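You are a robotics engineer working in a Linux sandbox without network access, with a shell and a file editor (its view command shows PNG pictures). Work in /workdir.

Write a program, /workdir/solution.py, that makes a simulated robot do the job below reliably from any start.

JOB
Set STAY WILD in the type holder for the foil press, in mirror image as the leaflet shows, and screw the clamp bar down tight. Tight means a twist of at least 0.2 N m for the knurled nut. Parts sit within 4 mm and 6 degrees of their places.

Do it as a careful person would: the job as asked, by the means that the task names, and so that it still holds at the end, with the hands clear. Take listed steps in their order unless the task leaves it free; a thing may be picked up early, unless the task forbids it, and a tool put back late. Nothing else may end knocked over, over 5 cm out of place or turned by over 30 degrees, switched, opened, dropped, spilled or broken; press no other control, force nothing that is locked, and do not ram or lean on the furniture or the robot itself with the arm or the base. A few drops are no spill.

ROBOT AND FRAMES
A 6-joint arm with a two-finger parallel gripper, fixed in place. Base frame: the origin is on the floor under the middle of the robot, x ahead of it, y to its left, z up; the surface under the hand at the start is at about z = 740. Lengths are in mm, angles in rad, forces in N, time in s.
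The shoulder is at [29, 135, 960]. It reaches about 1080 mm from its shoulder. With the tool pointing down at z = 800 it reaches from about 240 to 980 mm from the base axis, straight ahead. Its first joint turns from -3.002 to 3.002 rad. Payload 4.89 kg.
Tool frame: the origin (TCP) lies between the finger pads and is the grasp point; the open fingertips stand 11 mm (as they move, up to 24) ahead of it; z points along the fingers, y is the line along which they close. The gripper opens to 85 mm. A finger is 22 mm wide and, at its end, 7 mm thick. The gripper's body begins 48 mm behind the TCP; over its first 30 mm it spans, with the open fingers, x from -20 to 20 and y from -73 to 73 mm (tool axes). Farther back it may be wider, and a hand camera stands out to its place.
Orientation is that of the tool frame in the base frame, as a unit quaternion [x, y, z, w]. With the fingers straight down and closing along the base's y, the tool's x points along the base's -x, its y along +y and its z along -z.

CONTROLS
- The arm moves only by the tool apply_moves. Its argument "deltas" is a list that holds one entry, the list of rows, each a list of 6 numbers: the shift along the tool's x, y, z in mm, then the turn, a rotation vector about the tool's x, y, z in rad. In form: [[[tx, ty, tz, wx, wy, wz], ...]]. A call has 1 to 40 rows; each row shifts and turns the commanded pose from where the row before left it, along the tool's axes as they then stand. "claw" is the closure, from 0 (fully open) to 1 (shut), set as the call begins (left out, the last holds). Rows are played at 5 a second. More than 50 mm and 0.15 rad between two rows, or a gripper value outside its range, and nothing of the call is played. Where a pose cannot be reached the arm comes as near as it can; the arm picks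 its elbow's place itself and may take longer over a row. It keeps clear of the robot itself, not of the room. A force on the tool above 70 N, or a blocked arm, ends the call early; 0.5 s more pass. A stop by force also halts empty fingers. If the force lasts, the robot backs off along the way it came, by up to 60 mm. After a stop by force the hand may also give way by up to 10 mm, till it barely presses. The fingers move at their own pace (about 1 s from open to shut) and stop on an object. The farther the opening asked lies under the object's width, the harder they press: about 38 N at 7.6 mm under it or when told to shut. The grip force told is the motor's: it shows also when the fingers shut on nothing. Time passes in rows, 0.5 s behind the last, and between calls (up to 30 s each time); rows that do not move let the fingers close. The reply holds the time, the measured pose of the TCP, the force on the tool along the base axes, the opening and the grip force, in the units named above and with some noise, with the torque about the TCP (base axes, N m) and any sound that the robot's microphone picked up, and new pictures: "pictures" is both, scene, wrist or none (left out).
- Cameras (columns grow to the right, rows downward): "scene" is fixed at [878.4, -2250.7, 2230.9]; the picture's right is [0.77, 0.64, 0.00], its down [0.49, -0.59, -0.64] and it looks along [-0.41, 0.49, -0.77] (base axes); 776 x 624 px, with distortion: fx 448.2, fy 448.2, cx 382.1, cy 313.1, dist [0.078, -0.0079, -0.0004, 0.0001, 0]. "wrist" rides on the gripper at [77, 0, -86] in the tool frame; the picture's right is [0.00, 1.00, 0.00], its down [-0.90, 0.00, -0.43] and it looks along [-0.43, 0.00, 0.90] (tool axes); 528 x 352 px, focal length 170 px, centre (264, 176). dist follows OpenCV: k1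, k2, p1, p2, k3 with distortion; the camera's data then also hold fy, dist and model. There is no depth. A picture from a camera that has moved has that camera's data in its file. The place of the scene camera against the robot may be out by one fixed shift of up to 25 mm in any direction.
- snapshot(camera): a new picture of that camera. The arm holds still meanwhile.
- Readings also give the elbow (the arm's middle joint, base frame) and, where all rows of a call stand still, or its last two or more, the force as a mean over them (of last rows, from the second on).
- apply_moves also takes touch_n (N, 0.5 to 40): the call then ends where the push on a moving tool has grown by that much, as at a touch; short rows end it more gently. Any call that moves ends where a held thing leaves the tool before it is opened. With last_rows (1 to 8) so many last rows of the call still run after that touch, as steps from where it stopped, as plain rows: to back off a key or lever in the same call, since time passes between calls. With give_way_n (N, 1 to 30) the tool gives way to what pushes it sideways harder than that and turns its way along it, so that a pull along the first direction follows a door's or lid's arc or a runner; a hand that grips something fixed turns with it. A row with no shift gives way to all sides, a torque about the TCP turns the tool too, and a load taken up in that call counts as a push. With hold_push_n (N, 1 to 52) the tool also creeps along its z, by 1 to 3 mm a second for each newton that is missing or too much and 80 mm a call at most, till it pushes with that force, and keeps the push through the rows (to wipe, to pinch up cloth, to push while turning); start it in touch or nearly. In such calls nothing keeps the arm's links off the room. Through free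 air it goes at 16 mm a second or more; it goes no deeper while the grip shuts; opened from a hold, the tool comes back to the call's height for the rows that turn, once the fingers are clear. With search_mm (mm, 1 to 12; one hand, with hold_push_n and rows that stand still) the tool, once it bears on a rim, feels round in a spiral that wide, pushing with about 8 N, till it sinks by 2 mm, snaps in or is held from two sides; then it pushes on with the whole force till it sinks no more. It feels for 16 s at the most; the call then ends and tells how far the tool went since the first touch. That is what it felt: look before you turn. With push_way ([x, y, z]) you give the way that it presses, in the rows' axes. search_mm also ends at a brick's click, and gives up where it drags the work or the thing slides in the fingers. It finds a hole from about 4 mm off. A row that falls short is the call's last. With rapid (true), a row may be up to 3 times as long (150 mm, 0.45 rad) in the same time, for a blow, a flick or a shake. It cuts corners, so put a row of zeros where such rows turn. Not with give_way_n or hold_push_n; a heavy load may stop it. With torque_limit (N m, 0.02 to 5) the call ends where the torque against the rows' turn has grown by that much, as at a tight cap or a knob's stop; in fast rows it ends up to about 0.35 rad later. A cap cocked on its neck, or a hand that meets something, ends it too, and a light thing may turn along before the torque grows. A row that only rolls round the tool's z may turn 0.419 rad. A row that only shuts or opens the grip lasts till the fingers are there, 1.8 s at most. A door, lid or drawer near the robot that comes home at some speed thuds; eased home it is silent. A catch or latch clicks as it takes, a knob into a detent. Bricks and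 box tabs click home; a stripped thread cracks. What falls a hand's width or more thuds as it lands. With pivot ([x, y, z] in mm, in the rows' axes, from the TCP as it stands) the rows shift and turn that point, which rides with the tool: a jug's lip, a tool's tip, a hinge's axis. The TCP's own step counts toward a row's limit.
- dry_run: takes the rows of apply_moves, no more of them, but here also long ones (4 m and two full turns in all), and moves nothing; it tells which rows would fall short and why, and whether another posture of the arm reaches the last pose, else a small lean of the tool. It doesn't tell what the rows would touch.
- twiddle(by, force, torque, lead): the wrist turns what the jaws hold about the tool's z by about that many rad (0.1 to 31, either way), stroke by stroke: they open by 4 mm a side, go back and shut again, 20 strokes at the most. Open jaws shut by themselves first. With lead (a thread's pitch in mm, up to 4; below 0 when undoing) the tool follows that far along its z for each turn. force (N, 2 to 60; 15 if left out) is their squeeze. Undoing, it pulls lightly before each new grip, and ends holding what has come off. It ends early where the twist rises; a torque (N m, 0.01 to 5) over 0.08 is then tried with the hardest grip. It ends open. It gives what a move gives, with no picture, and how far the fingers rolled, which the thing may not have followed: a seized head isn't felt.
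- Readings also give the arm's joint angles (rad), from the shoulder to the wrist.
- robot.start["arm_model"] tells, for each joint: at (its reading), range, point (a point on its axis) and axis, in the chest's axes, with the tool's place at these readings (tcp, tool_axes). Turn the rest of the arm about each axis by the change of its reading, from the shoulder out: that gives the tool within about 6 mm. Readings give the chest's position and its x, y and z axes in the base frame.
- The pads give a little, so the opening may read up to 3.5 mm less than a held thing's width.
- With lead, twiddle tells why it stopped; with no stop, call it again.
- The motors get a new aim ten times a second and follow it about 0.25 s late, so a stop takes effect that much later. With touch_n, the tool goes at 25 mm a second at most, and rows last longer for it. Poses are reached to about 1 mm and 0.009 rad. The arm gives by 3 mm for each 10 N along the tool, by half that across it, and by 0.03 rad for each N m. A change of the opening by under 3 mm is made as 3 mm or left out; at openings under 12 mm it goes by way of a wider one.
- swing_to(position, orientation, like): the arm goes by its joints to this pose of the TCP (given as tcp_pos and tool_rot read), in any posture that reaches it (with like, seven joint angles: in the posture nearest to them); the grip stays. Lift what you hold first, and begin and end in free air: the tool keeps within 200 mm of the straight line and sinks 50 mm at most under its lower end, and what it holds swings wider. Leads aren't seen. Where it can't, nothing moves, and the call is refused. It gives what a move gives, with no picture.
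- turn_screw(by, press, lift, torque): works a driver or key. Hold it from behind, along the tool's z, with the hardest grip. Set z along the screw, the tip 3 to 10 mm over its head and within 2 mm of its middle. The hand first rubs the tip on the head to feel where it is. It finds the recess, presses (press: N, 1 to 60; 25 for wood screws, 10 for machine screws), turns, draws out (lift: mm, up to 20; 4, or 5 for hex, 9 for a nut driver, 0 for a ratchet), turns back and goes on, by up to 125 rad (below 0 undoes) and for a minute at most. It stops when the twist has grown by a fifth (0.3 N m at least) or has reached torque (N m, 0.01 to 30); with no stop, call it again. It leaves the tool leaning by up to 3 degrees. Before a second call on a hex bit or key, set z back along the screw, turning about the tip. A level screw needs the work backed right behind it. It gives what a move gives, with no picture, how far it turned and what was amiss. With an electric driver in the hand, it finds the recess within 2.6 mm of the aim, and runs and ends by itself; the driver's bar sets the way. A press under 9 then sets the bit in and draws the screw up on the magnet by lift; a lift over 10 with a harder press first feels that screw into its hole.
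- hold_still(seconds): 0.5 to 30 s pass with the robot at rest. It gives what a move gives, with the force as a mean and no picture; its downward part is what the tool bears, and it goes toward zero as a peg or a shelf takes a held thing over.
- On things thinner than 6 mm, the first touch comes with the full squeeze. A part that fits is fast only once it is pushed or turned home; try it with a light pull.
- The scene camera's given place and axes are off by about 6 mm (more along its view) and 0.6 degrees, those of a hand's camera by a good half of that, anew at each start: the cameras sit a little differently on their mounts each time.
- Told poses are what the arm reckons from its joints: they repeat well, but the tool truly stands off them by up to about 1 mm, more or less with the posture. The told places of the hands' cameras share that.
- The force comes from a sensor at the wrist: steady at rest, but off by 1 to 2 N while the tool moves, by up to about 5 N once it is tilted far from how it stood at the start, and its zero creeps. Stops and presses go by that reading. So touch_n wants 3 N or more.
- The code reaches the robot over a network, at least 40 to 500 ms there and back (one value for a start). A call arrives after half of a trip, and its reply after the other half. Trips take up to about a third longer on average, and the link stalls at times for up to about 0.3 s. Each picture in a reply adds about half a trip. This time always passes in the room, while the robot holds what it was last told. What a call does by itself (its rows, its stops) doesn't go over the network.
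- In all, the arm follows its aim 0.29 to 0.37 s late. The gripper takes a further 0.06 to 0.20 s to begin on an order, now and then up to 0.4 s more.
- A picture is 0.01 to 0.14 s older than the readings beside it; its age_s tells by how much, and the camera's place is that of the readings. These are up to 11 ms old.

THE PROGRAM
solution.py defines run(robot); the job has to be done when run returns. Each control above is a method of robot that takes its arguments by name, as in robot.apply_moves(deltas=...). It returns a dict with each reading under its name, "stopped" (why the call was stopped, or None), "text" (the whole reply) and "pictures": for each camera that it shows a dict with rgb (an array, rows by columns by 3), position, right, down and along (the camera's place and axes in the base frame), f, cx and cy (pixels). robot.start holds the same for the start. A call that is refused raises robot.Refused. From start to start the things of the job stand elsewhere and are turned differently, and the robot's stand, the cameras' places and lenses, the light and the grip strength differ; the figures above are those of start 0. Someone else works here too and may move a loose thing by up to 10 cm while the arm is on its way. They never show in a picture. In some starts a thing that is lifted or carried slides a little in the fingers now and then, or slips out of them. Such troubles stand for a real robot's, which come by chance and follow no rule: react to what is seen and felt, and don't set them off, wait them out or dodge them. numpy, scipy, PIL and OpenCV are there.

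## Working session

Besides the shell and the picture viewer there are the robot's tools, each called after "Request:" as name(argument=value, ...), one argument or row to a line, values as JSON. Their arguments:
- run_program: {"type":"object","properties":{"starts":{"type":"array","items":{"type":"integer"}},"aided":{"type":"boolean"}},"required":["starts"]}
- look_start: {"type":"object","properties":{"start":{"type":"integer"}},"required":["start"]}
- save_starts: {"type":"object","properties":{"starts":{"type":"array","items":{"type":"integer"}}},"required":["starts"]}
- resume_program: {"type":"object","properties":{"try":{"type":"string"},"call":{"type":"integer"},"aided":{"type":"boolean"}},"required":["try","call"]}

Start 0 reads:
t: 0.0
tcp_pos: [566.1, 252.2, 1064.2]
tool_rot: [0.0, 1.0, 0.0, 0.001]
wrist_force: [0.0, 0.0, 0.0]
wrist_torque: [0.0, 0.0, 0.0]
grip_width: 85.2
finger_force: 0.0
joint angles: [0.223, 0.15, 0.0, 1.611, 1.763, 1.571, 0.223]
elbow: [120.9, 21.0, 1380.0]
chest position: [0.1, 0.0, 959.9]
chest axes: [[1.0, 0.0, 0.0], [0.0, 1.0, 0.0], [0.0, 0.0, 1.0]]
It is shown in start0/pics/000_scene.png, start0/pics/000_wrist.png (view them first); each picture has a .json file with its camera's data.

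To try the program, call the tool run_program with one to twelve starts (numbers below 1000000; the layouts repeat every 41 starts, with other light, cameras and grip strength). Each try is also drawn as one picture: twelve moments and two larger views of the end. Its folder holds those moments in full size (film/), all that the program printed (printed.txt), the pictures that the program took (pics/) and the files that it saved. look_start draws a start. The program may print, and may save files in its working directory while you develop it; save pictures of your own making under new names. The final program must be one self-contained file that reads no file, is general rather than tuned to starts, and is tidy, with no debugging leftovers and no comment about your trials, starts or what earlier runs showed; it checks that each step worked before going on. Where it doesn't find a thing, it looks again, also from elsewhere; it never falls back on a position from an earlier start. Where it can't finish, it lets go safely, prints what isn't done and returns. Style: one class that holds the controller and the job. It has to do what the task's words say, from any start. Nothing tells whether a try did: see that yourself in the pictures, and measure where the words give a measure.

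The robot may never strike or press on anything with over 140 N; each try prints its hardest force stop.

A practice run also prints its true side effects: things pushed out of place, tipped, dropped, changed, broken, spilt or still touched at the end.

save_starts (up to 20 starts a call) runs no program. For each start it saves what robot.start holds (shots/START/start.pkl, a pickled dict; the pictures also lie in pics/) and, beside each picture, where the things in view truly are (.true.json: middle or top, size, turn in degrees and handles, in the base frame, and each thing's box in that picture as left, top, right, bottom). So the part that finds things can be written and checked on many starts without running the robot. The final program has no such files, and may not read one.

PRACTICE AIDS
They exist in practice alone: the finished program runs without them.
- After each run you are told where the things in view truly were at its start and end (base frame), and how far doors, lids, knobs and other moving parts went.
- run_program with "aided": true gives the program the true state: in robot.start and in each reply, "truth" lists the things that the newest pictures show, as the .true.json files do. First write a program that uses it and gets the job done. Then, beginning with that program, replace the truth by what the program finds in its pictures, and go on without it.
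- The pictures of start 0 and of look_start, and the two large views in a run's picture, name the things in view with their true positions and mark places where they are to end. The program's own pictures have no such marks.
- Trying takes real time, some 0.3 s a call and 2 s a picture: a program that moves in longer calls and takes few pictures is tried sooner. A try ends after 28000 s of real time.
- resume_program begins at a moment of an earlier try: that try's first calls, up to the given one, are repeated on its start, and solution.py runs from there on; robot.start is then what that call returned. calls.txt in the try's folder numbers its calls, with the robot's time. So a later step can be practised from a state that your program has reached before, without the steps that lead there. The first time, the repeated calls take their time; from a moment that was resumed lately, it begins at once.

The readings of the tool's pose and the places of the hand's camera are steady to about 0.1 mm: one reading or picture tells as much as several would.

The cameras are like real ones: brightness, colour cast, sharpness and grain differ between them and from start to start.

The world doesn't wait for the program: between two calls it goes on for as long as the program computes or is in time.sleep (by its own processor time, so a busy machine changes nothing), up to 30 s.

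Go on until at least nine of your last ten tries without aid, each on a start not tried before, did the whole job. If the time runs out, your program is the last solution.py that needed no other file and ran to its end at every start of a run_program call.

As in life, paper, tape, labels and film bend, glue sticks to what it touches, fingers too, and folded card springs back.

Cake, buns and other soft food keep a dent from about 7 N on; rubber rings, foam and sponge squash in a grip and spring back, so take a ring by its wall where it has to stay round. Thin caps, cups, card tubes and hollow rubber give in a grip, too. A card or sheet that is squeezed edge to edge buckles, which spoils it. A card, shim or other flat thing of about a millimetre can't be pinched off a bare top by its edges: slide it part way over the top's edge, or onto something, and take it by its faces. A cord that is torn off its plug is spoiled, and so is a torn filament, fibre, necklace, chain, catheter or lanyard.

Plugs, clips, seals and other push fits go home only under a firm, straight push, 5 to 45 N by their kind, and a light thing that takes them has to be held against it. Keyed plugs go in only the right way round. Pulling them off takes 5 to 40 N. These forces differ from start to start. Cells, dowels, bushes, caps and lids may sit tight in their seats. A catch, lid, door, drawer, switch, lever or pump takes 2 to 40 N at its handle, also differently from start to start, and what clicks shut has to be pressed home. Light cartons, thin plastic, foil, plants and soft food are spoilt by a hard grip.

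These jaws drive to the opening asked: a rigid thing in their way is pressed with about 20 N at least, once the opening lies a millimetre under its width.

```bash
cd /workdir; ls -laR . | head -50; cat start0/pics/*.json; nproc; free -g; python3 -c "import cv2, scipy, numpy; print(cv2.__version__, scipy.__version__, numpy.__version__)"; pip list 2>/dev/null | head -50
```

```text
.:
total 16
drwxr-xr-x  4 agent agent 4096 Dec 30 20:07 .
drwxr-xr-x 22 root  root  4096 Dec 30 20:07 ..
drwxr-xr-x  2 agent agent 4096 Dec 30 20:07 pics
drwxr-xr-x  3 agent agent 4096 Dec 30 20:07 start0

./pics:
total 8
drwxr-xr-x 2 agent agent 4096 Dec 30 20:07 .
drwxr-xr-x 4 agent agent 4096 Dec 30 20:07 ..

./start0:
total 12
drwxr-xr-x 3 agent agent 4096 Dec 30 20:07 .
drwxr-xr-x 4 agent agent 4096 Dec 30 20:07 ..
drwxr-xr-x 2 agent agent 4096 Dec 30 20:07 pics

./start0/pics:
total 988
drwxr-xr-x 2 agent agent   4096 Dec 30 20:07 .
drwxr-xr-x 3 agent agent   4096 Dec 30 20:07 ..
-rw-r--r-- 1 agent agent    274 Jan  1  1970 000_scene.json
-rw-r--r-- 1 agent agent 703484 Jan  1  1970 000_scene.png
-rw-r--r-- 1 agent agent    193 Jan  1  1970 000_wrist.json
-rw-r--r-- 1 agent agent 289770 Jan  1  1970 000_wrist.png
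{"position": [878.4, -2250.7, 2230.9], "right": [0.7665, 0.6423, 0.0], "down": [0.4932, -0.5886, -0.6405], "along": [-0.4114, 0.4909, -0.768], "f": 448.2, "cx": 382.1, "cy": 313.1, "fy": 448.2, "dist": [0.078, -0.0079, -0.0004, 0.0001, 0], "model": "radial", "age_s": 0.023}{"position": [488.3, 252.4, 1150.2], "right": [0.0009, 1.0, -0.0006], "down": [0.9018, -0.0005, 0.432], "along": [0.432, -0.0009, -0.9018], "f": 169.7, "cx": 264.0, "cy": 176.0, "age_s": 0.021}2
               total        used        free      shared  buff/cache   available
Mem:               3           0           3           0           0           3
Swap:              0           0           0
4.12.0 1.16.1 2.3.5
```

View /workdir/start0/pics/000_scene.png

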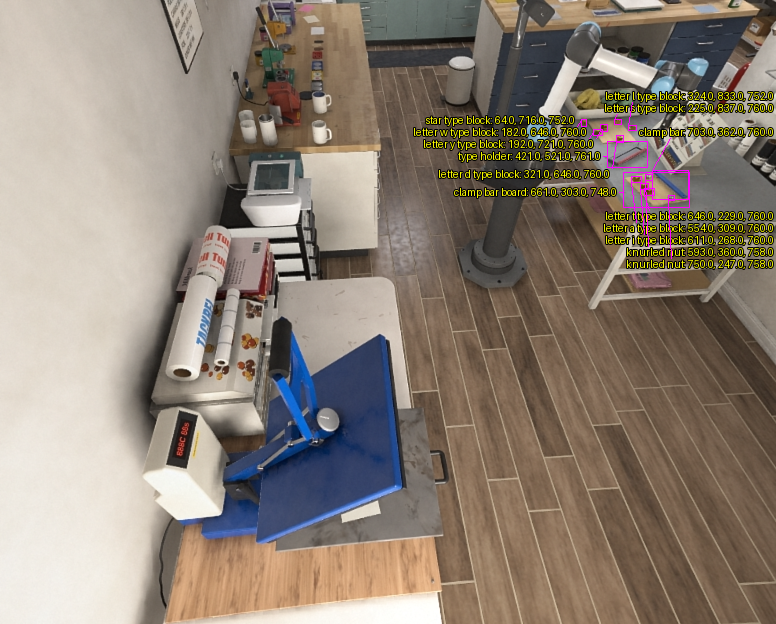

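View /workdir/start0/pics/000_wrist.png

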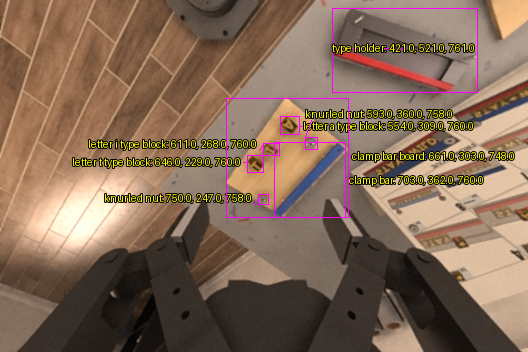

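Request:
save_starts(
  starts=[0,1,2,3,4,5,6,7,8,9,10,11,12,13,14,15,16,17,18,19],
)

```text
shots/0: start.pkl, pics/000_scene.true.json, pics/000_wrist.true.json
shots/1: start.pkl, pics/000_scene.true.json, pics/000_wrist.true.json
shots/2: start.pkl, pics/000_scene.true.json, pics/000_wrist.true.json
shots/3: start.pkl, pics/000_scene.true.json, pics/000_wrist.true.json
shots/4: start.pkl, pics/000_scene.true.json, pics/000_wrist.true.json
shots/5: start.pkl, pics/000_scene.true.json, pics/000_wrist.true.json
shots/6: start.pkl, pics/000_scene.true.json, pics/000_wrist.true.json
shots/7: start.pkl, pics/000_scene.true.json, pics/000_wrist.true.json
shots/8: start.pkl, pics/000_scene.true.json, pics/000_wrist.true.json
shots/9: start.pkl, pics/000_scene.true.json, pics/000_wrist.true.json
shots/10: start.pkl, pics/000_scene.true.json, pics/000_wrist.true.json
shots/11: start.pkl, pics/000_scene.true.json, pics/000_wrist.true.json
shots/12: start.pkl, pics/000_scene.true.json, pics/000_wrist.true.json
shots/13: start.pkl, pics/000_scene.true.json, pics/000_wrist.true.json
shots/14: start.pkl, pics/000_scene.true.json, pics/000_wrist.true.json
shots/15: start.pkl, pics/000_scene.true.json, pics/000_wrist.true.json
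shots/16: start.pkl, pics/000_scene.true.json, pics/000_wrist.true.json
shots/17: start.pkl, pics/000_scene.true.json, pics/000_wrist.true.json
shots/18: start.pkl, pics/000_scene.true.json, pics/000_wrist.true.json
shots/19: start.pkl, pics/000_scene.true.json, pics/000_wrist.true.json
```

Request:
look_start(
  start=1,
)

```text
t: 0.0
tcp_pos: [31.2, 546.5, 1078.4]
tool_rot: [0.0, 1.0, 0.0, 0.0]
wrist_force: [0.0, 0.0, 0.0]
wrist_torque: [0.0, 0.0, 0.0]
grip_width: 85.0
finger_force: 0.0
joint angles: [1.375, 0.103, 0.0, 1.627, 1.73, 1.571, 1.377]
elbow: [62.2, 43.9, 1382.9]
chest position: [-0.0, 0.2, 959.8]
chest axes: [[1.0, 0.0002, 0.0], [-0.0002, 1.0, 0.0], [0.0, 0.0, 1.0]]
pictures: runs/002_start1/pics/000_scene.png, runs/002_start1/pics/000_wrist.png
```

```bash
cd /workdir; ls -R shots/0 runs; cat shots/0/pics/000_scene.true.json; echo; cat shots/0/pics/000_wrist.true.json; echo; python3 -c "
import pickle
d=pickle.load(open('shots/0/start.pkl','rb'))
for k,v in d.items():
    if k!='pictures': print(k, v)
for k,v in d['pictures'].items():
    print(k,{a:(b if a!='rgb' else b.shape) for a,b in v.items()})
"
```

```text
runs:
002_start1

runs/002_start1:
pics

runs/002_start1/pics:
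000_scene.json
000_scene.png
000_wrist.json
000_wrist.png

shots/0:
pics
start.pkl

shots/0/pics:
000_scene.json
000_scene.png
000_scene.true.json
000_wrist.json
000_wrist.png
000_wrist.true.json
{"time_s": 0.0, "things": [{"name": "type holder", "centre": [421.0, 521.0, 761.0], "size": [260.0, 70.0, 43.0], "yaw": 76.0, "tilt": 0, "foot_top_z": [740.0, 783.0], "box": [607, 141, 647, 167]}, {"name": "letter s type block", "centre": [225.0, 837.0, 760.0], "size": [19.0, 36.0, 23.0], "yaw": 114.0, "tilt": 0, "foot_top_z": [748.0, 771.0], "box": [614, 119, 621, 124]}, {"name": "letter t type block", "centre": [646.0, 229.0, 760.0], "size": [20.0, 36.0, 23.0], "yaw": 140.0, "tilt": 0, "foot_top_z": [748.0, 771.0], "box": [644, 188, 654, 195]}, {"name": "letter a type block", "centre": [554.0, 309.0, 760.0], "size": [23.0, 36.0, 23.0], "yaw": -40.0, "tilt": 0, "foot_top_z": [748.0, 771.0], "box": [631, 176, 641, 182]}, {"name": "letter y type block", "centre": [192.0, 721.0, 760.0], "size": [22.0, 36.0, 23.0], "yaw": -131.0, "tilt": 0, "foot_top_z": [748.0, 771.0], "box": [600, 124, 607, 131]}, {"name": "star type block", "centre": [64.0, 716.0, 752.0], "size": [25.0, 36.0, 23.0], "yaw": 81.0, "tilt": 90, "foot_top_z": [740.0, 765.0], "box": [581, 119, 586, 126]}, {"name": "letter w type block", "centre": [182.0, 646.0, 760.0], "size": [30.0, 36.0, 23.0], "yaw": 90.0, "tilt": 0, "foot_top_z": [748.0, 771.0], "box": [593, 129, 602, 135]}, {"name": "letter i type block", "centre": [611.0, 268.0, 760.0], "size": [13.0, 36.0, 23.0], "yaw": -33.0, "tilt": 0, "foot_top_z": [748.0, 771.0], "box": [640, 183, 648, 189]}, {"name": "letter l type block", "centre": [324.0, 833.0, 752.0], "size": [17.0, 36.0, 23.0], "yaw": 118.0, "tilt": 0, "foot_top_z": [740.0, 763.0], "box": [628, 125, 636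, 130]}, {"name": "letter d type block", "centre": [321.0, 646.0, 760.0], "size": [21.0, 36.0, 23.0], "yaw": -134.0, "tilt": 0, "foot_top_z": [748.0, 771.0], "box": [616, 135, 623, 142]}, {"name": "clamp bar", "centre": [703.0, 362.0, 760.0], "size": [252.0, 25.0, 8.0], "yaw": -36.0, "tilt": 0, "foot_top_z": [756.0, 764.0], "box": [652, 170, 688, 199]}, {"name": "knurled nut", "centre": [593.0, 360.0, 758.0], "size": [25.0, 25.0, 21.0], "yaw": -179.0, "tilt": 0, "foot_top_z": [748.0, 769.0], "box": [645, 174, 652, 180]}, {"name": "knurled nut", "centre": [750.0, 247.0, 758.0], "size": [25.0, 25.0, 21.0], "yaw": -36.0, "tilt": 0, "foot_top_z": [748.0, 769.0], "box": [668, 195, 674, 200]}, {"name": "clamp bar board", "centre": [661.0, 303.0, 748.0], "size": [260.0, 200.0, 16.0], "yaw": -36.0, "tilt": 0, "foot_top_z": [740.0, 756.0], "box": [623, 172, 689, 207]}]}
{"time_s": 0.0, "things": [{"name": "type holder", "centre": [421.0, 521.0, 761.0], "size": [260.0, 70.0, 43.0], "yaw": 76.0, "tilt": 0, "foot_top_z": [740.0, 783.0], "box": [332, 8, 477, 92]}, {"name": "letter s type block", "centre": [225.0, 837.0, 760.0], "size": [19.0, 36.0, 23.0], "yaw": 114.0, "tilt": 0, "foot_top_z": [748.0, 771.0]}, {"name": "letter t type block", "centre": [646.0, 229.0, 760.0], "size": [20.0, 36.0, 23.0], "yaw": 140.0, "tilt": 0, "foot_top_z": [748.0, 771.0], "box": [247, 155, 263, 172]}, {"name": "letter a type block", "centre": [554.0, 309.0, 760.0], "size": [23.0, 36.0, 23.0], "yaw": -40.0, "tilt": 0, "foot_top_z": [748.0, 771.0], "box": [280, 116, 299, 134]}, {"name": "letter y type block", "centre": [192.0, 721.0, 760.0], "size": [22.0, 36.0, 23.0], "yaw": -131.0, "tilt": 0, "foot_top_z": [748.0, 771.0]}, {"name": "star type block", "centre": [64.0, 716.0, 752.0], "size": [25.0, 36.0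, 23.0], "yaw": 81.0, "tilt": 90, "foot_top_z": [740.0, 765.0]}, {"name": "letter w type block", "centre": [182.0, 646.0, 760.0], "size": [30.0, 36.0, 23.0], "yaw": 90.0, "tilt": 0, "foot_top_z": [748.0, 771.0]}, {"name": "letter i type block", "centre": [611.0, 268.0, 760.0], "size": [13.0, 36.0, 23.0], "yaw": -33.0, "tilt": 0, "foot_top_z": [748.0, 771.0], "box": [263, 143, 279, 155]}, {"name": "letter l type block", "centre": [324.0, 833.0, 752.0], "size": [17.0, 36.0, 23.0], "yaw": 118.0, "tilt": 0, "foot_top_z": [740.0, 763.0]}, {"name": "letter d type block", "centre": [321.0, 646.0, 760.0], "size": [21.0, 36.0, 23.0], "yaw": -134.0, "tilt": 0, "foot_top_z": [748.0, 771.0]}, {"name": "clamp bar", "centre": [703.0, 362.0, 760.0], "size": [252.0, 25.0, 8.0], "yaw": -36.0, "tilt": 0, "foot_top_z": [756.0, 764.0], "box": [274, 142, 345, 217]}, {"name": "knurled nut", "centre": [593.0, 360.0, 758.0], "size": [25.0, 25.0, 21.0], "yaw": -179.0, "tilt": 0, "foot_top_z": [748.0, 769.0], "box": [305, 137, 317, 149]}, {"name": "knurled nut", "centre": [750.0, 247.0, 758.0], "size": [25.0, 25.0, 21.0], "yaw": -36.0, "tilt": 0, "foot_top_z": [748.0, 769.0], "box": [258, 194, 268, 204]}, {"name": "clamp bar board", "centre": [661.0, 303.0, 748.0], "size": [260.0, 200.0, 16.0], "yaw": -36.0, "tilt": 0, "foot_top_z": [740.0, 756.0], "box": [226, 98, 348, 217]}]}
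stopped None
text t: 0.0
tcp_pos: [566.1, 252.2, 1064.2]
tool_rot: [0.0, 1.0, 0.0, 0.001]
wrist_force: [0.0, 0.0, 0.0]
wrist_torque: [0.0, 0.0, 0.0]
grip_width: 85.2
finger_force: 0.0
joint angles: [0.223, 0.15, 0.0, 1.611, 1.763, 1.571, 0.223]
elbow: [120.9, 21.0, 1380.0]
chest position: [0.1, 0.0, 959.9]
chest axes: [[1.0, 0.0, 0.0], [0.0, 1.0, 0.0], [0.0, 0.0, 1.0]]
t 0.0
tcp_pos [566.1, 252.2, 1064.2]
tool_rot [0.0, 1.0, 0.0, 0.001]
wrist_force [0.0, 0.0, 0.0]
wrist_torque [0.0, 0.0, 0.0]
grip_width 85.2
finger_force 0.0
joint angles [0.223, 0.15, 0.0, 1.611, 1.763, 1.571, 0.223]
elbow [120.9, 21.0, 1380.0]
chest position [0.1, 0.0, 959.9]
chest axes [[1.0, 0.0, 0.0], [0.0, 1.0, 0.0], [0.0, 0.0, 1.0]]
arm_model {'at': [0.22305, 0.15062, 0.0, 1.61059, 1.76348, 1.57062, 0.22253], 'range': [[-2.96706, 2.96706], [-1.65806, 1.95477], [0.0, 0.0], [0.03491, 2.86234], [-1.15192, 4.76475], [-2.96706, 2.96706], [-3.05433, 3.05433]], 'point': [[60.0, 0.0, 0.0], [29.5, 134.6, 0.0], [29.5, 134.6, 0.0], [120.6, 20.9, 420.2], [496.0, 106.1, 346.0], [467.9, 229.9, 346.0], [565.7, 252.1, 246.2]], 'axis': [[0.0, 0.0, 1.0], [-0.2212, 0.9752, 0.0], [0.0, 0.0, 0.0], [-0.2212, 0.9752, 0.0], [0.2212, -0.9752, 0.0], [-0.9752, -0.2212, -0.0023], [0.0022, 0.0007, -1.0]], 'slides': [False, False, False, False, False, False, False], 'tcp': [566.0, 252.2, 104.2], 'tool_axes': [[-1.0, -0.0004, -0.0022], [-0.0004, 1.0, 0.0007], [0.0022, 0.0007, -1.0]]}
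scene {'position': array([  878.4, -2250.7,  2230.9]), 'right': array([0.7665, 0.6423, 0.    ]), 'down': array([ 0.4932, -0.5886, -0.6405]), 'along': array([-0.4114,  0.4909, -0.768 ]), 'f': 448.2, 'cx': 382.1, 'cy': 313.1, 'fy': 448.2, 'dist': array([ 0.078 , -0.0079, -0.0004,  0.0001,  0.    ]), 'model': 'radial', 'age_s': 0.023, 'rgb': (624, 776, 3)}
wrist {'position': array([ 488.3,  252.4, 1150.2]), 'right': array([ 9.e-04,  1.e+00, -6.e-04]), 'down': array([ 9.018e-01, -5.000e-04,  4.320e-01]), 'along': array([ 4.320e-01, -9.000e-04, -9.018e-01]), 'f': 169.7, 'cx': 264.0, 'cy': 176.0, 'age_s': 0.021, 'rgb': (352, 528, 3)}
```

View /workdir/runs/002_start1/pics/000_scene.png

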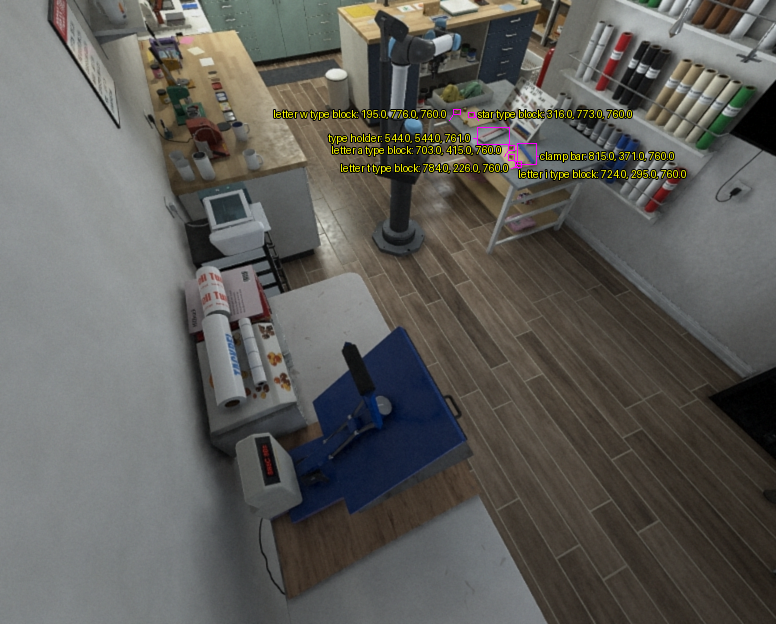

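View /workdir/runs/002_start1/pics/000_wrist.png

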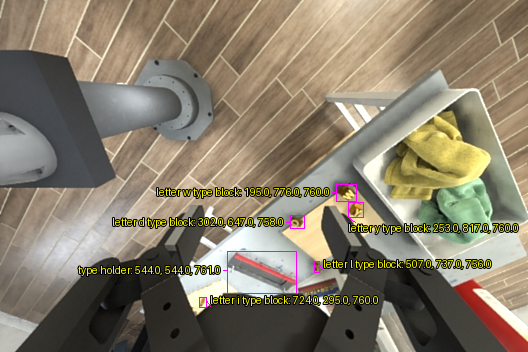

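Request:
save_starts(
  starts=[20,21,22,23,24,25,26,27,28,29],
)

```text
shots/20: start.pkl, pics/000_scene.true.json, pics/000_wrist.true.json
shots/21: start.pkl, pics/000_scene.true.json, pics/000_wrist.true.json
shots/22: start.pkl, pics/000_scene.true.json, pics/000_wrist.true.json
shots/23: start.pkl, pics/000_scene.true.json, pics/000_wrist.true.json
shots/24: start.pkl, pics/000_scene.true.json, pics/000_wrist.true.json
shots/25: start.pkl, pics/000_scene.true.json, pics/000_wrist.true.json
shots/26: start.pkl, pics/000_scene.true.json, pics/000_wrist.true.json
shots/27: start.pkl, pics/000_scene.true.json, pics/000_wrist.true.json
shots/28: start.pkl, pics/000_scene.true.json, pics/000_wrist.true.json
shots/29: start.pkl, pics/000_scene.true.json, pics/000_wrist.true.json
```

```bash
cd /workdir; python3 -c "
import json,pickle
for s in range(0,12):
    d=pickle.load(open(f'shots/{s}/start.pkl','rb'))
    print('== start',s,d['tcp_pos'],d['tool_rot'],d['joint angles'],d['chest position'], d['pictures']['wrist']['f'], d['pictures']['wrist']['rgb'].shape, d['pictures']['wrist'].get('dist'))
    T={}
    for c in ('scene','wrist'):
        for t in json.load(open(f'shots/{s}/pics/000_{c}.true.json'))['things']:
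            T[(t['name'],tuple(t['centre']))]=t
    for t in T.values():
        print('  ',t['name'],t['centre'],t['size'],t['yaw'],t['tilt'],t['foot_top_z'], {k:v for k,v in t.items() if k not in ('name','centre','size','yaw','tilt','foot_top_z','box')} or '')
"
```

```text
== start 0 [566.1, 252.2, 1064.2] [0.0, 1.0, 0.0, 0.001] [0.223, 0.15, 0.0, 1.611, 1.763, 1.571, 0.223] [0.1, 0.0, 959.9] 169.7 (352, 528, 3) None
   type holder [421.0, 521.0, 761.0] [260.0, 70.0, 43.0] 76.0 0 [740.0, 783.0] 
   letter s type block [225.0, 837.0, 760.0] [19.0, 36.0, 23.0] 114.0 0 [748.0, 771.0] 
   letter t type block [646.0, 229.0, 760.0] [20.0, 36.0, 23.0] 140.0 0 [748.0, 771.0] 
   letter a type block [554.0, 309.0, 760.0] [23.0, 36.0, 23.0] -40.0 0 [748.0, 771.0] 
   letter y type block [192.0, 721.0, 760.0] [22.0, 36.0, 23.0] -131.0 0 [748.0, 771.0] 
   star type block [64.0, 716.0, 752.0] [25.0, 36.0, 23.0] 81.0 90 [740.0, 765.0] 
   letter w type block [182.0, 646.0, 760.0] [30.0, 36.0, 23.0] 90.0 0 [748.0, 771.0] 
   letter i type block [611.0, 268.0, 760.0] [13.0, 36.0, 23.0] -33.0 0 [748.0, 771.0] 
   letter l type block [324.0, 833.0, 752.0] [17.0, 36.0, 23.0] 118.0 0 [740.0, 763.0] 
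   letter d type block [321.0, 646.0, 760.0] [21.0, 36.0, 23.0] -134.0 0 [748.0, 771.0] 
   clamp bar [703.0, 362.0, 760.0] [252.0, 25.0, 8.0] -36.0 0 [756.0, 764.0] 
   knurled nut [593.0, 360.0, 758.0] [25.0, 25.0, 21.0] -179.0 0 [748.0, 769.0] 
   knurled nut [750.0, 247.0, 758.0] [25.0, 25.0, 21.0] -36.0 0 [748.0, 769.0] 
   clamp bar board [661.0, 303.0, 748.0] [260.0, 200.0, 16.0] -36.0 0 [740.0, 756.0] 
== start 1 [31.2, 546.5, 1078.4] [0.0, 1.0, 0.0, 0.0] [1.375, 0.103, 0.0, 1.627, 1.73, 1.571, 1.377] [-0.0, 0.2, 959.8] 169.7 (352, 528, 3) None
   type holder [544.0, 544.0, 761.0] [260.0, 70.0, 43.0] -124.0 0 [740.0, 783.0] 
   letter t type block [784.0, 226.0, 760.0] [20.0, 36.0, 23.0] -139.0 0 [748.0, 771.0] 
   letter a type block [703.0, 415.0, 760.0] [23.0, 36.0, 23.0] -32.0 0 [748.0, 771.0] 
   letter y type block [253.0, 817.0, 760.0] [22.0, 36.0, 23.0] 69.0 0 [748.0, 771.0] 
   star type block [316.0, 773.0, 760.0] [25.0, 36.0, 23.0] 140.0 0 [748.0, 771.0] 
   letter w type block [195.0, 776.0, 760.0] [30.0, 36.0, 23.0] 147.0 0 [748.0, 771.0] 
   letter i type block [724.0, 295.0, 760.0] [13.0, 36.0, 23.0] -117.0 0 [748.0, 771.0] 
   letter l type block [507.0, 737.0, 756.0] [17.0, 36.0, 23.0] 100.0 20 [739.0, 773.0] 
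   letter d type block [302.0, 647.0, 758.0] [21.0, 36.0, 23.0] -27.0 21 [739.0, 776.0] 
   clamp bar [815.0, 371.0, 760.0] [252.0, 25.0, 8.0] -57.0 0 [756.0, 764.0] 
== start 2 [500.6, 342.8, 1077.3] [-0.001, 1.0, 0.0, 0.0] [0.419, 0.129, 0.0, 1.6, 1.73, 1.571, 0.419] [-0.0, 0.0, 960.1] 169.7 (352, 528, 3) None
   type holder [626.0, 504.0, 761.0] [260.0, 70.0, 43.0] 15.0 0 [740.0, 783.0] 
   letter s type block [587.0, 697.0, 760.0] [19.0, 36.0, 23.0] -115.0 0 [748.0, 771.0] 
   letter t type block [874.0, 233.0, 760.0] [20.0, 36.0, 23.0] -141.0 0 [748.0, 771.0] 
   letter a type block [812.0, 320.0, 760.0] [23.0, 36.0, 23.0] 174.0 0 [748.0, 771.0] 
   letter y type block [489.0, 750.0, 760.0] [22.0, 36.0, 23.0] 7.0 0 [748.0, 771.0] 
   star type block [364.0, 660.0, 758.0] [25.0, 36.0, 23.0] -62.0 20 [739.0, 776.0] 
   letter w type block [412.0, 770.0, 760.0] [30.0, 36.0, 23.0] 63.0 0 [748.0, 771.0] 
   letter i type block [851.0, 268.0, 760.0] [13.0, 36.0, 23.0] -71.0 0 [748.0, 771.0] 
   letter l type block [539.0, 794.0, 757.0] [17.0, 36.0, 23.0] 178.0 19 [739.0, 774.0] 
   letter d type block [523.0, 622.0, 760.0] [21.0, 36.0, 23.0] -147.0 0 [748.0, 771.0] 
   clamp bar [937.0, 361.0, 760.0] [252.0, 25.0, 8.0] -51.0 0 [756.0, 764.0] 
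   knurled nut [851.0, 362.0, 758.0] [25.0, 25.0, 21.0] -51.0 0 [748.0, 769.0] 
   knurled nut [929.0, 241.0, 758.0] [25.0, 25.0, 21.0] -170.0 0 [748.0, 769.0] 
== start 3 [590.0, 179.6, 1061.6] [0.0, 1.0, 0.0, 0.0] [0.086, 0.14, 0.0, 1.63, 1.768, 1.571, 0.086] [0.1, 0.1, 959.8] 169.7 (352, 528, 3) None
   type holder [491.0, 583.0, 761.0] [260.0, 70.0, 43.0] -149.0 0 [740.0, 783.0] 
   letter s type block [347.0, 909.0, 749.0] [19.0, 36.0, 23.0] 66.0 90 [740.0, 759.0] 
   letter t type block [704.0, 311.0, 760.0] [20.0, 36.0, 23.0] 166.0 0 [748.0, 771.0] 
   letter a type block [609.0, 454.0, 760.0] [23.0, 36.0, 23.0] -64.0 0 [748.0, 771.0] 
   letter y type block [190.0, 796.0, 760.0] [22.0, 36.0, 23.0] 32.0 0 [748.0, 771.0] 
   star type block [183.0, 874.0, 760.0] [25.0, 36.0, 23.0] 67.0 0 [748.0, 771.0] 
   letter w type block [270.0, 822.0, 760.0] [30.0, 36.0, 23.0] -92.0 0 [748.0, 771.0] 
   letter i type block [648.0, 489.0, 760.0] [13.0, 36.0, 23.0] 74.0 0 [748.0, 771.0] 
   letter l type block [351.0, 954.0, 752.0] [17.0, 36.0, 23.0] -71.0 0 [740.0, 763.0] 
   letter d type block [278.0, 716.0, 760.0] [21.0, 36.0, 23.0] -49.0 0 [748.0, 771.0] 
   clamp bar [766.0, 443.0, 760.0] [252.0, 25.0, 8.0] -60.0 0 [756.0, 764.0] 
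   knurled nut [625.0, 405.0, 758.0] [25.0, 25.0, 21.0] -152.0 0 [748.0, 769.0] 
   knurled nut [776.0, 331.0, 758.0] [25.0, 25.0, 21.0] 131.0 0 [748.0, 769.0] 
   clamp bar board [704.0, 406.0, 748.0] [260.0, 200.0, 16.0] -60.0 0 [740.0, 756.0] 
== start 4 [439.9, 288.7, 1025.8] [-0.001, 1.0, 0.0, -0.002] [0.365, -0.037, 0.0, 1.909, 1.871, 1.569, 0.363] [-0.1, 0.1, 960.0] 169.7 (352, 528, 3) None
   type holder [459.0, 533.0, 761.0] [260.0, 70.0, 43.0] 123.0 0 [740.0, 783.0] 
   letter s type block [415.0, 795.0, 749.0] [19.0, 36.0, 23.0] -30.0 90 [740.0, 759.0] 
   letter t type block [743.0, 238.0, 760.0] [20.0, 36.0, 23.0] -141.0 0 [748.0, 771.0] 
   letter a type block [625.0, 355.0, 760.0] [23.0, 36.0, 23.0] 120.0 0 [748.0, 771.0] 
   letter y type block [117.0, 806.0, 758.0] [22.0, 36.0, 23.0] 0.0 22 [739.0, 776.0] 
   star type block [223.0, 850.0, 760.0] [25.0, 36.0, 23.0] 85.0 0 [748.0, 771.0] 
   letter w type block [329.0, 721.0, 760.0] [30.0, 36.0, 23.0] -158.0 0 [748.0, 771.0] 
   letter i type block [668.0, 285.0, 760.0] [13.0, 36.0, 23.0] 132.0 0 [748.0, 771.0] 
   letter l type block [394.0, 705.0, 760.0] [17.0, 36.0, 23.0] 153.0 0 [748.0, 771.0] 
   letter d type block [253.0, 666.0, 760.0] [21.0, 36.0, 23.0] -170.0 0 [748.0, 771.0] 
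   clamp bar [745.0, 392.0, 760.0] [252.0, 25.0, 8.0] -45.0 0 [756.0, 764.0] 
   knurled nut [660.0, 384.0, 758.0] [25.0, 25.0, 21.0] -45.0 0 [748.0, 769.0] 
   knurled nut [768.0, 313.0, 758.0] [25.0, 25.0, 21.0] 152.0 0 [748.0, 769.0] 
   clamp bar board [694.0, 341.0, 748.0] [260.0, 200.0, 16.0] -45.0 0 [740.0, 756.0] 
== start 5 [-44.6, 534.2, 1049.7] [0.0, 1.0, 0.0, 0.0] [1.515, 0.108, 0.0, 1.696, 1.805, 1.571, 1.515] [0.1, -0.1, 960.1] 169.7 (352, 528, 3) None
   type holder [540.0, 638.0, 761.0] [260.0, 70.0, 43.0] -8.0 0 [740.0, 783.0] 
   letter s type block [517.0, 867.0, 752.0] [19.0, 36.0, 23.0] 67.0 0 [740.0, 763.0] 
   letter t type block [775.0, 331.0, 760.0] [20.0, 36.0, 23.0] -43.0 0 [748.0, 771.0] 
   letter a type block [669.0, 434.0, 760.0] [23.0, 36.0, 23.0] -148.0 0 [748.0, 771.0] 
   letter y type block [171.0, 857.0, 758.0] [22.0, 36.0, 23.0] -90.0 25 [739.0, 776.0] 
   star type block [342.0, 834.0, 760.0] [25.0, 36.0, 23.0] 110.0 0 [748.0, 771.0] 
   letter w type block [232.0, 883.0, 760.0] [30.0, 36.0, 23.0] 17.0 0 [748.0, 771.0] 
   letter l type block [429.0, 835.0, 760.0] [17.0, 36.0, 23.0] 151.0 0 [748.0, 771.0] 
   letter d type block [327.0, 759.0, 760.0] [21.0, 36.0, 23.0] 59.0 0 [748.0, 771.0] 
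   clamp bar [800.0, 485.0, 760.0] [252.0, 25.0, 8.0] -41.0 0 [756.0, 764.0] 
   knurled nut [836.0, 367.0, 758.0] [25.0, 25.0, 21.0] -41.0 0 [748.0, 769.0] 
== start 6 [550.0, 107.0, 1000.7] [0.0, 1.0, 0.0, 0.0] [-0.056, 0.042, 0.0, 1.899, 1.941, 1.571, -0.056] [0.2, -0.1, 960.1] 169.7 (352, 528, 3) None
   type holder [565.0, 608.0, 761.0] [260.0, 70.0, 43.0] 69.0 0 [740.0, 783.0] 
   letter s type block [386.0, 897.0, 760.0] [19.0, 36.0, 23.0] 39.0 0 [748.0, 771.0] 
   letter t type block [729.0, 345.0, 760.0] [20.0, 36.0, 23.0] -23.0 0 [748.0, 771.0] 
   letter a type block [803.0, 299.0, 760.0] [23.0, 36.0, 23.0] 60.0 0 [748.0, 771.0] 
   letter y type block [354.0, 639.0, 751.0] [22.0, 36.0, 23.0] -86.0 90 [740.0, 762.0] 
   star type block [380.0, 758.0, 760.0] [25.0, 36.0, 23.0] -76.0 0 [748.0, 771.0] 
   letter w type block [214.0, 799.0, 756.0] [30.0, 36.0, 23.0] -120.0 15 [740.0, 772.0] 
   letter i type block [730.0, 446.0, 760.0] [13.0, 36.0, 23.0] -7.0 0 [748.0, 771.0] 
   letter l type block [464.0, 906.0, 752.0] [17.0, 36.0, 23.0] -94.0 0 [740.0, 763.0] 
   letter d type block [253.0, 870.0, 758.0] [21.0, 36.0, 23.0] -99.0 23 [739.0, 777.0] 
   clamp bar [851.0, 427.0, 760.0] [252.0, 25.0, 8.0] -45.0 0 [756.0, 764.0] 
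   knurled nut [766.0, 419.0, 758.0] [25.0, 25.0, 21.0] -45.0 0 [748.0, 769.0] 
   knurled nut [858.0, 281.0, 758.0] [25.0, 25.0, 21.0] -145.0 0 [748.0, 769.0] 
   clamp bar board [800.0, 376.0, 748.0] [260.0, 200.0, 16.0] -45.0 0 [740.0, 756.0] 
== start 7 [189.0, 586.6, 1026.0] [0.0, 1.0, 0.0, 0.0] [1.129, 0.255, 0.0, 1.583, 1.838, 1.571, 1.129] [0.0, -0.1, 959.9] 169.7 (352, 528, 3) None
   type holder [469.0, 563.0, 761.0] [260.0, 70.0, 43.0] -135.0 0 [740.0, 783.0] 
   letter s type block [393.0, 750.0, 760.0] [19.0, 36.0, 23.0] -84.0 0 [748.0, 771.0] 
   letter t type block [732.0, 233.0, 760.0] [20.0, 36.0, 23.0] 6.0 0 [748.0, 771.0] 
   letter a type block [593.0, 378.0, 760.0] [23.0, 36.0, 23.0] 73.0 0 [748.0, 771.0] 
   letter y type block [315.0, 609.0, 757.0] [22.0, 36.0, 23.0] 70.0 17 [740.0, 774.0] 
   star type block [157.0, 837.0, 760.0] [25.0, 36.0, 23.0] 18.0 0 [748.0, 771.0] 
   letter w type block [207.0, 801.0, 760.0] [30.0, 36.0, 23.0] -15.0 0 [748.0, 771.0] 
   letter i type block [641.0, 286.0, 760.0] [13.0, 36.0, 23.0] -149.0 0 [748.0, 771.0] 
   letter l type block [378.0, 866.0, 752.0] [17.0, 36.0, 23.0] -36.0 0 [740.0, 763.0] 
   letter d type block [208.0, 665.0, 760.0] [21.0, 36.0, 23.0] 111.0 0 [748.0, 771.0] 
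   clamp bar [743.0, 396.0, 760.0] [252.0, 25.0, 8.0] -44.0 0 [756.0, 764.0] 
   knurled nut [657.0, 386.0, 758.0] [25.0, 25.0, 21.0] -44.0 0 [748.0, 769.0] 
   knurled nut [783.0, 289.0, 758.0] [25.0, 25.0, 21.0] -44.0 0 [748.0, 769.0] 
   type board [240.0, 745.0, 744.0] [260.0, 200.0, 8.0] -37.0 0 [740.0, 748.0] 
== start 8 [550.2, 105.7, 1026.7] [0.0, 1.0, 0.0, 0.0] [-0.059, 0.021, 0.0, 1.852, 1.873, 1.571, -0.059] [0.0, 0.0, 960.0] 169.7 (352, 528, 3) None
   type holder [580.0, 447.0, 761.0] [260.0, 70.0, 43.0] 24.0 0 [740.0, 783.0] 
   letter s type block [522.0, 707.0, 752.0] [19.0, 36.0, 23.0] 160.0 0 [740.0, 763.0] 
   letter t type block [724.0, 247.0, 760.0] [20.0, 36.0, 23.0] -142.0 0 [748.0, 771.0] 
   letter a type block [672.0, 318.0, 760.0] [23.0, 36.0, 23.0] -56.0 0 [748.0, 771.0] 
   letter y type block [261.0, 613.0, 760.0] [22.0, 36.0, 23.0] 114.0 0 [748.0, 771.0] 
   star type block [393.0, 658.0, 760.0] [25.0, 36.0, 23.0] 16.0 0 [748.0, 771.0] 
   letter w type block [392.0, 571.0, 760.0] [30.0, 36.0, 23.0] -49.0 0 [748.0, 771.0] 
   letter i type block [715.0, 354.0, 760.0] [13.0, 36.0, 23.0] 128.0 0 [748.0, 771.0] 
   letter l type block [477.0, 659.0, 760.0] [17.0, 36.0, 23.0] 68.0 0 [748.0, 771.0] 
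   letter d type block [240.0, 757.0, 760.0] [21.0, 36.0, 23.0] 125.0 0 [748.0, 771.0] 
   clamp bar [830.0, 328.0, 760.0] [252.0, 25.0, 8.0] -52.0 0 [756.0, 764.0] 
   knurled nut [761.0, 178.0, 758.0] [25.0, 25.0, 21.0] 158.0 0 [748.0, 769.0] 
   knurled nut [843.0, 204.0, 758.0] [25.0, 25.0, 21.0] -52.0 0 [748.0, 769.0] 
   clamp bar board [774.0, 283.0, 748.0] [260.0, 200.0, 16.0] -52.0 0 [740.0, 756.0] 
== start 9 [568.8, 290.3, 1051.2] [0.0, 1.0, 0.0, 0.0] [0.288, 0.206, 0.0, 1.578, 1.784, 1.571, 0.288] [-0.0, 0.0, 959.9] 169.7 (352, 528, 3) None
   type holder [676.0, 521.0, 761.0] [260.0, 70.0, 43.0] -97.0 0 [740.0, 783.0] 
   letter s type block [411.0, 841.0, 760.0] [19.0, 36.0, 23.0] -157.0 0 [748.0, 771.0] 
   letter t type block [892.0, 192.0, 760.0] [20.0, 36.0, 23.0] 149.0 0 [748.0, 771.0] 
   letter a type block [770.0, 300.0, 760.0] [23.0, 36.0, 23.0] -45.0 0 [748.0, 771.0] 
   letter y type block [574.0, 619.0, 751.0] [22.0, 36.0, 23.0] -115.0 90 [740.0, 762.0] 
   star type block [347.0, 696.0, 760.0] [25.0, 36.0, 23.0] -17.0 0 [748.0, 771.0] 
   letter w type block [473.0, 606.0, 760.0] [30.0, 36.0, 23.0] -115.0 0 [748.0, 771.0] 
   letter i type block [819.0, 275.0, 760.0] [13.0, 36.0, 23.0] 39.0 0 [748.0, 771.0] 
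   letter l type block [611.0, 703.0, 748.0] [17.0, 36.0, 23.0] -23.0 90 [740.0, 757.0] 
   letter d type block [289.0, 727.0, 760.0] [21.0, 36.0, 23.0] -171.0 0 [748.0, 771.0] 
   clamp bar [924.0, 338.0, 760.0] [252.0, 25.0, 8.0] -41.0 0 [756.0, 764.0] 
   knurled nut [828.0, 351.0, 758.0] [25.0, 25.0, 21.0] -1.0 0 [748.0, 769.0] 
   knurled nut [943.0, 225.0, 758.0] [25.0, 25.0, 21.0] -135.0 0 [748.0, 769.0] 
   clamp bar board [876.0, 284.0, 748.0] [260.0, 200.0, 16.0] -41.0 0 [740.0, 756.0] 
== start 10 [150.1, 540.7, 1058.4] [0.0, 1.0, 0.0, 0.0] [1.159, 0.113, 0.0, 1.669, 1.78, 1.571, 1.157] [-0.1, 0.1, 959.9] 169.7 (352, 528, 3) None
   type holder [490.0, 622.0, 761.0] [260.0, 70.0, 43.0] 29.0 0 [740.0, 783.0] 
   letter s type block [351.0, 873.0, 760.0] [19.0, 36.0, 23.0] -18.0 0 [748.0, 771.0] 
   letter t type block [745.0, 260.0, 760.0] [20.0, 36.0, 23.0] 167.0 0 [748.0, 771.0] 
   letter a type block [636.0, 369.0, 760.0] [23.0, 36.0, 23.0] 33.0 0 [748.0, 771.0] 
   letter y type block [254.0, 880.0, 760.0] [22.0, 36.0, 23.0] 83.0 0 [748.0, 771.0] 
   star type block [298.0, 631.0, 752.0] [25.0, 36.0, 23.0] 99.0 90 [740.0, 765.0] 
   letter w type block [184.0, 757.0, 756.0] [30.0, 36.0, 23.0] -23.0 18 [740.0, 773.0] 
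   letter i type block [699.0, 337.0, 760.0] [13.0, 36.0, 23.0] -125.0 0 [748.0, 771.0] 
   letter l type block [471.0, 808.0, 752.0] [17.0, 36.0, 23.0] -96.0 0 [740.0, 763.0] 
   letter d type block [375.0, 746.0, 760.0] [21.0, 36.0, 23.0] -24.0 0 [748.0, 771.0] 
   clamp bar [785.0, 417.0, 760.0] [252.0, 25.0, 8.0] -48.0 0 [756.0, 764.0] 
   knurled nut [692.0, 432.0, 758.0] [25.0, 25.0, 21.0] -135.0 0 [748.0, 769.0] 
   knurled nut [799.0, 319.0, 758.0] [25.0, 25.0, 21.0] 56.0 0 [748.0, 769.0] 
   type board [305.0, 801.0, 744.0] [260.0, 200.0, 8.0] -45.0 0 [740.0, 748.0] 
== start 11 [481.3, 408.4, 1045.0] [0.001, 1.0, 0.0, -0.001] [0.539, 0.213, 0.0, 1.585, 1.794, 1.571, 0.539] [0.1, -0.1, 960.1] 169.7 (352, 528, 3) None
   type holder [402.0, 540.0, 761.0] [260.0, 70.0, 43.0] -74.0 0 [740.0, 783.0] 
   letter s type block [326.0, 793.0, 757.0] [19.0, 36.0, 23.0] -94.0 20 [739.0, 774.0] 
   letter t type block [650.0, 255.0, 760.0] [20.0, 36.0, 23.0] -168.0 0 [748.0, 771.0] 
   letter a type block [519.0, 364.0, 760.0] [23.0, 36.0, 23.0] -49.0 0 [748.0, 771.0] 
   letter y type block [293.0, 709.0, 760.0] [22.0, 36.0, 23.0] 93.0 0 [748.0, 771.0] 
   star type block [86.0, 820.0, 760.0] [25.0, 36.0, 23.0] -111.0 0 [748.0, 771.0] 
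   letter w type block [67.0, 746.0, 758.0] [30.0, 36.0, 23.0] 143.0 21 [740.0, 776.0] 
   letter i type block [573.0, 422.0, 760.0] [13.0, 36.0, 23.0] -29.0 0 [748.0, 771.0] 
   letter l type block [267.0, 905.0, 752.0] [17.0, 36.0, 23.0] -179.0 0 [740.0, 763.0] 
   letter d type block [208.0, 635.0, 760.0] [21.0, 36.0, 23.0] 88.0 0 [748.0, 771.0] 
   clamp bar [675.0, 392.0, 760.0] [252.0, 25.0, 8.0] -45.0 0 [756.0, 764.0] 
   knurled nut [589.0, 384.0, 758.0] [25.0, 25.0, 21.0] -45.0 0 [748.0, 769.0] 
   knurled nut [586.0, 284.0, 758.0] [25.0, 25.0, 21.0] 45.0 0 [748.0, 769.0] 
   clamp bar board [624.0, 341.0, 748.0] [260.0, 200.0, 16.0] -45.0 0 [740.0, 756.0] 
   foil type leaflet [564.0, 755.0, 873.0] [420.0, 193.0, 265.0] -40.0 0 [740.0, 1005.0] 
```

```bash
cd /workdir; mkdir -p dev; python3 -c "
import json,pickle,numpy as np,cv2
ims=[]
for s in range(0,30):
    d=pickle.load(open(f'shots/{s}/start.pkl','rb'))
    im=d['pictures']['wrist']['rgb'].copy()
    cv2.putText(im,str(s),(5,25),0,0.8,(255,255,0),2)
    ims.append(im)
    T={}
    for c in ('scene','wrist'):
        for t in json.load(open(f'shots/{s}/pics/000_{c}.true.json'))['things']:
            T[(t['name'],tuple(t['centre']))]=t
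    print(s, d['tcp_pos'], [(t['name'].replace(' type block','').replace('letter ',''),t['tilt']) for t in T.values() if t['tilt']], [(t['name'],t['centre'],t['yaw']) for t in T.values() if t['name'] in ('type holder','foil type leaflet','type board','clamp bar')], set(t['name'] for t in T.values())-{'type holder','foil type leaflet','type board','clamp bar','clamp bar board','knurled nut','star type block'}-{f'letter {c} type block' for c in 'staywild'})
for k in range(3):
    m=np.vstack([np.hstack(ims[k*9+i*3:k*9+i*3+3]) for i in range(3)])
    cv2.imwrite(f'dev/m{k}.png',m[:,:,::-1])
ims=[]
for s in range(0,12):
    d=pickle.load(open(f'shots/{s}/start.pkl','rb'))
    p=d['pictures']['scene']
    q=np.array([500,600,760])-p['position']
    u=p['cx']+p['f']*q@p['right']/(q@p['along']);v=p['cy']+p['f']*q@p['down']/(q@p['along'])
    im=cv2.getRectSubPix(p['rgb'],(180,160),(float(u),float(v)))
    ims.append(cv2.resize(im,None,fx=2.5,fy=2.5,interpolation=cv2.INTER_CUBIC))
m=np.vstack([np.hstack(ims[i*4:i*4+4]) for i in range(3)])
cv2.imwrite('dev/ms.png',m[:,:,::-1])
"
```

```text
0 [566.1, 252.2, 1064.2] [('star', 90)] [('type holder', [421.0, 521.0, 761.0], 76.0), ('clamp bar', [703.0, 362.0, 760.0], -36.0)] set()
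1 [31.2, 546.5, 1078.4] [('l', 20), ('d', 21)] [('type holder', [544.0, 544.0, 761.0], -124.0), ('clamp bar', [815.0, 371.0, 760.0], -57.0)] set()
2 [500.6, 342.8, 1077.3] [('star', 20), ('l', 19)] [('type holder', [626.0, 504.0, 761.0], 15.0), ('clamp bar', [937.0, 361.0, 760.0], -51.0)] set()
3 [590.0, 179.6, 1061.6] [('s', 90)] [('type holder', [491.0, 583.0, 761.0], -149.0), ('clamp bar', [766.0, 443.0, 760.0], -60.0)] set()
4 [439.9, 288.7, 1025.8] [('s', 90), ('y', 22)] [('type holder', [459.0, 533.0, 761.0], 123.0), ('clamp bar', [745.0, 392.0, 760.0], -45.0)] set()
5 [-44.6, 534.2, 1049.7] [('y', 25)] [('type holder', [540.0, 638.0, 761.0], -8.0), ('clamp bar', [800.0, 485.0, 760.0], -41.0)] set()
6 [550.0, 107.0, 1000.7] [('y', 90), ('w', 15), ('d', 23)] [('type holder', [565.0, 608.0, 761.0], 69.0), ('clamp bar', [851.0, 427.0, 760.0], -45.0)] set()
7 [189.0, 586.6, 1026.0] [('y', 17)] [('type holder', [469.0, 563.0, 761.0], -135.0), ('clamp bar', [743.0, 396.0, 760.0], -44.0), ('type board', [240.0, 745.0, 744.0], -37.0)] set()
8 [550.2, 105.7, 1026.7] [] [('type holder', [580.0, 447.0, 761.0], 24.0), ('clamp bar', [830.0, 328.0, 760.0], -52.0)] set()
9 [568.8, 290.3, 1051.2] [('y', 90), ('l', 90)] [('type holder', [676.0, 521.0, 761.0], -97.0), ('clamp bar', [924.0, 338.0, 760.0], -41.0)] set()
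10 [150.1, 540.7, 1058.4] [('star', 90), ('w', 18)] [('type holder', [490.0, 622.0, 761.0], 29.0), ('clamp bar', [785.0, 417.0, 760.0], -48.0), ('type board', [305.0, 801.0, 744.0], -45.0)] set()
11 [481.3, 408.4, 1045.0] [('s', 20), ('w', 21)] [('type holder', [402.0, 540.0, 761.0], -74.0), ('clamp bar', [675.0, 392.0, 760.0], -45.0), ('foil type leaflet', [564.0, 755.0, 873.0], -40.0)] set()
12 [560.6, 9.5, 1089.4] [('star', 22), ('w', 18)] [('type holder', [478.0, 435.0, 761.0], -95.0), ('clamp bar', [745.0, 325.0, 760.0], -47.0)] set()
13 [439.3, 452.0, 999.8] [] [('type holder', [480.0, 543.0, 761.0], 44.0), ('clamp bar', [770.0, 366.0, 760.0], -42.0), ('foil type leaflet', [701.0, 701.0, 873.0], -45.0), ('type board', [288.0, 731.0, 744.0], -44.0)] set()
14 [569.0, 289.8, 1054.3] [] [('type holder', [504.0, 558.0, 761.0], -41.0), ('clamp bar', [781.0, 427.0, 760.0], -45.0)] set()
15 [268.3, 552.2, 1076.3] [('w', 17), ('l', 14)] [('type holder', [516.0, 675.0, 761.0], -134.0), ('clamp bar', [843.0, 431.0, 760.0], -39.0), ('type board', [376.0, 800.0, 744.0], -45.0)] set()Traceback (most recent call last):
  File "<string>", line 13, in <module>
    print(s, d['tcp_pos'], [(t['name'].replace(' type block','').replace('letter ',''),t['tilt']) for t in T.values() if t['tilt']], [(t['name'],t['centre'],t['yaw']) for t in T.values() if t['name'] in ('type holder','foil type leaflet','type board','clamp bar')], set(t['name'] for t in T.values())-{'type holder','foil type leaflet','type board','clamp bar','clamp bar board','knurled nut','star type block'}-{f'letter {c} type block' for c in 'staywild'})
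                                                                                                                         ~^^^^^^^^
KeyError: 'tilt'
```

View /workdir/dev/m0.png

```text
The path /workdir/dev/m0.png does not exist. Please provide a valid path.
```

View /workdir/dev/ms.png

```text
The path /workdir/dev/ms.png does not exist. Please provide a valid path.
```

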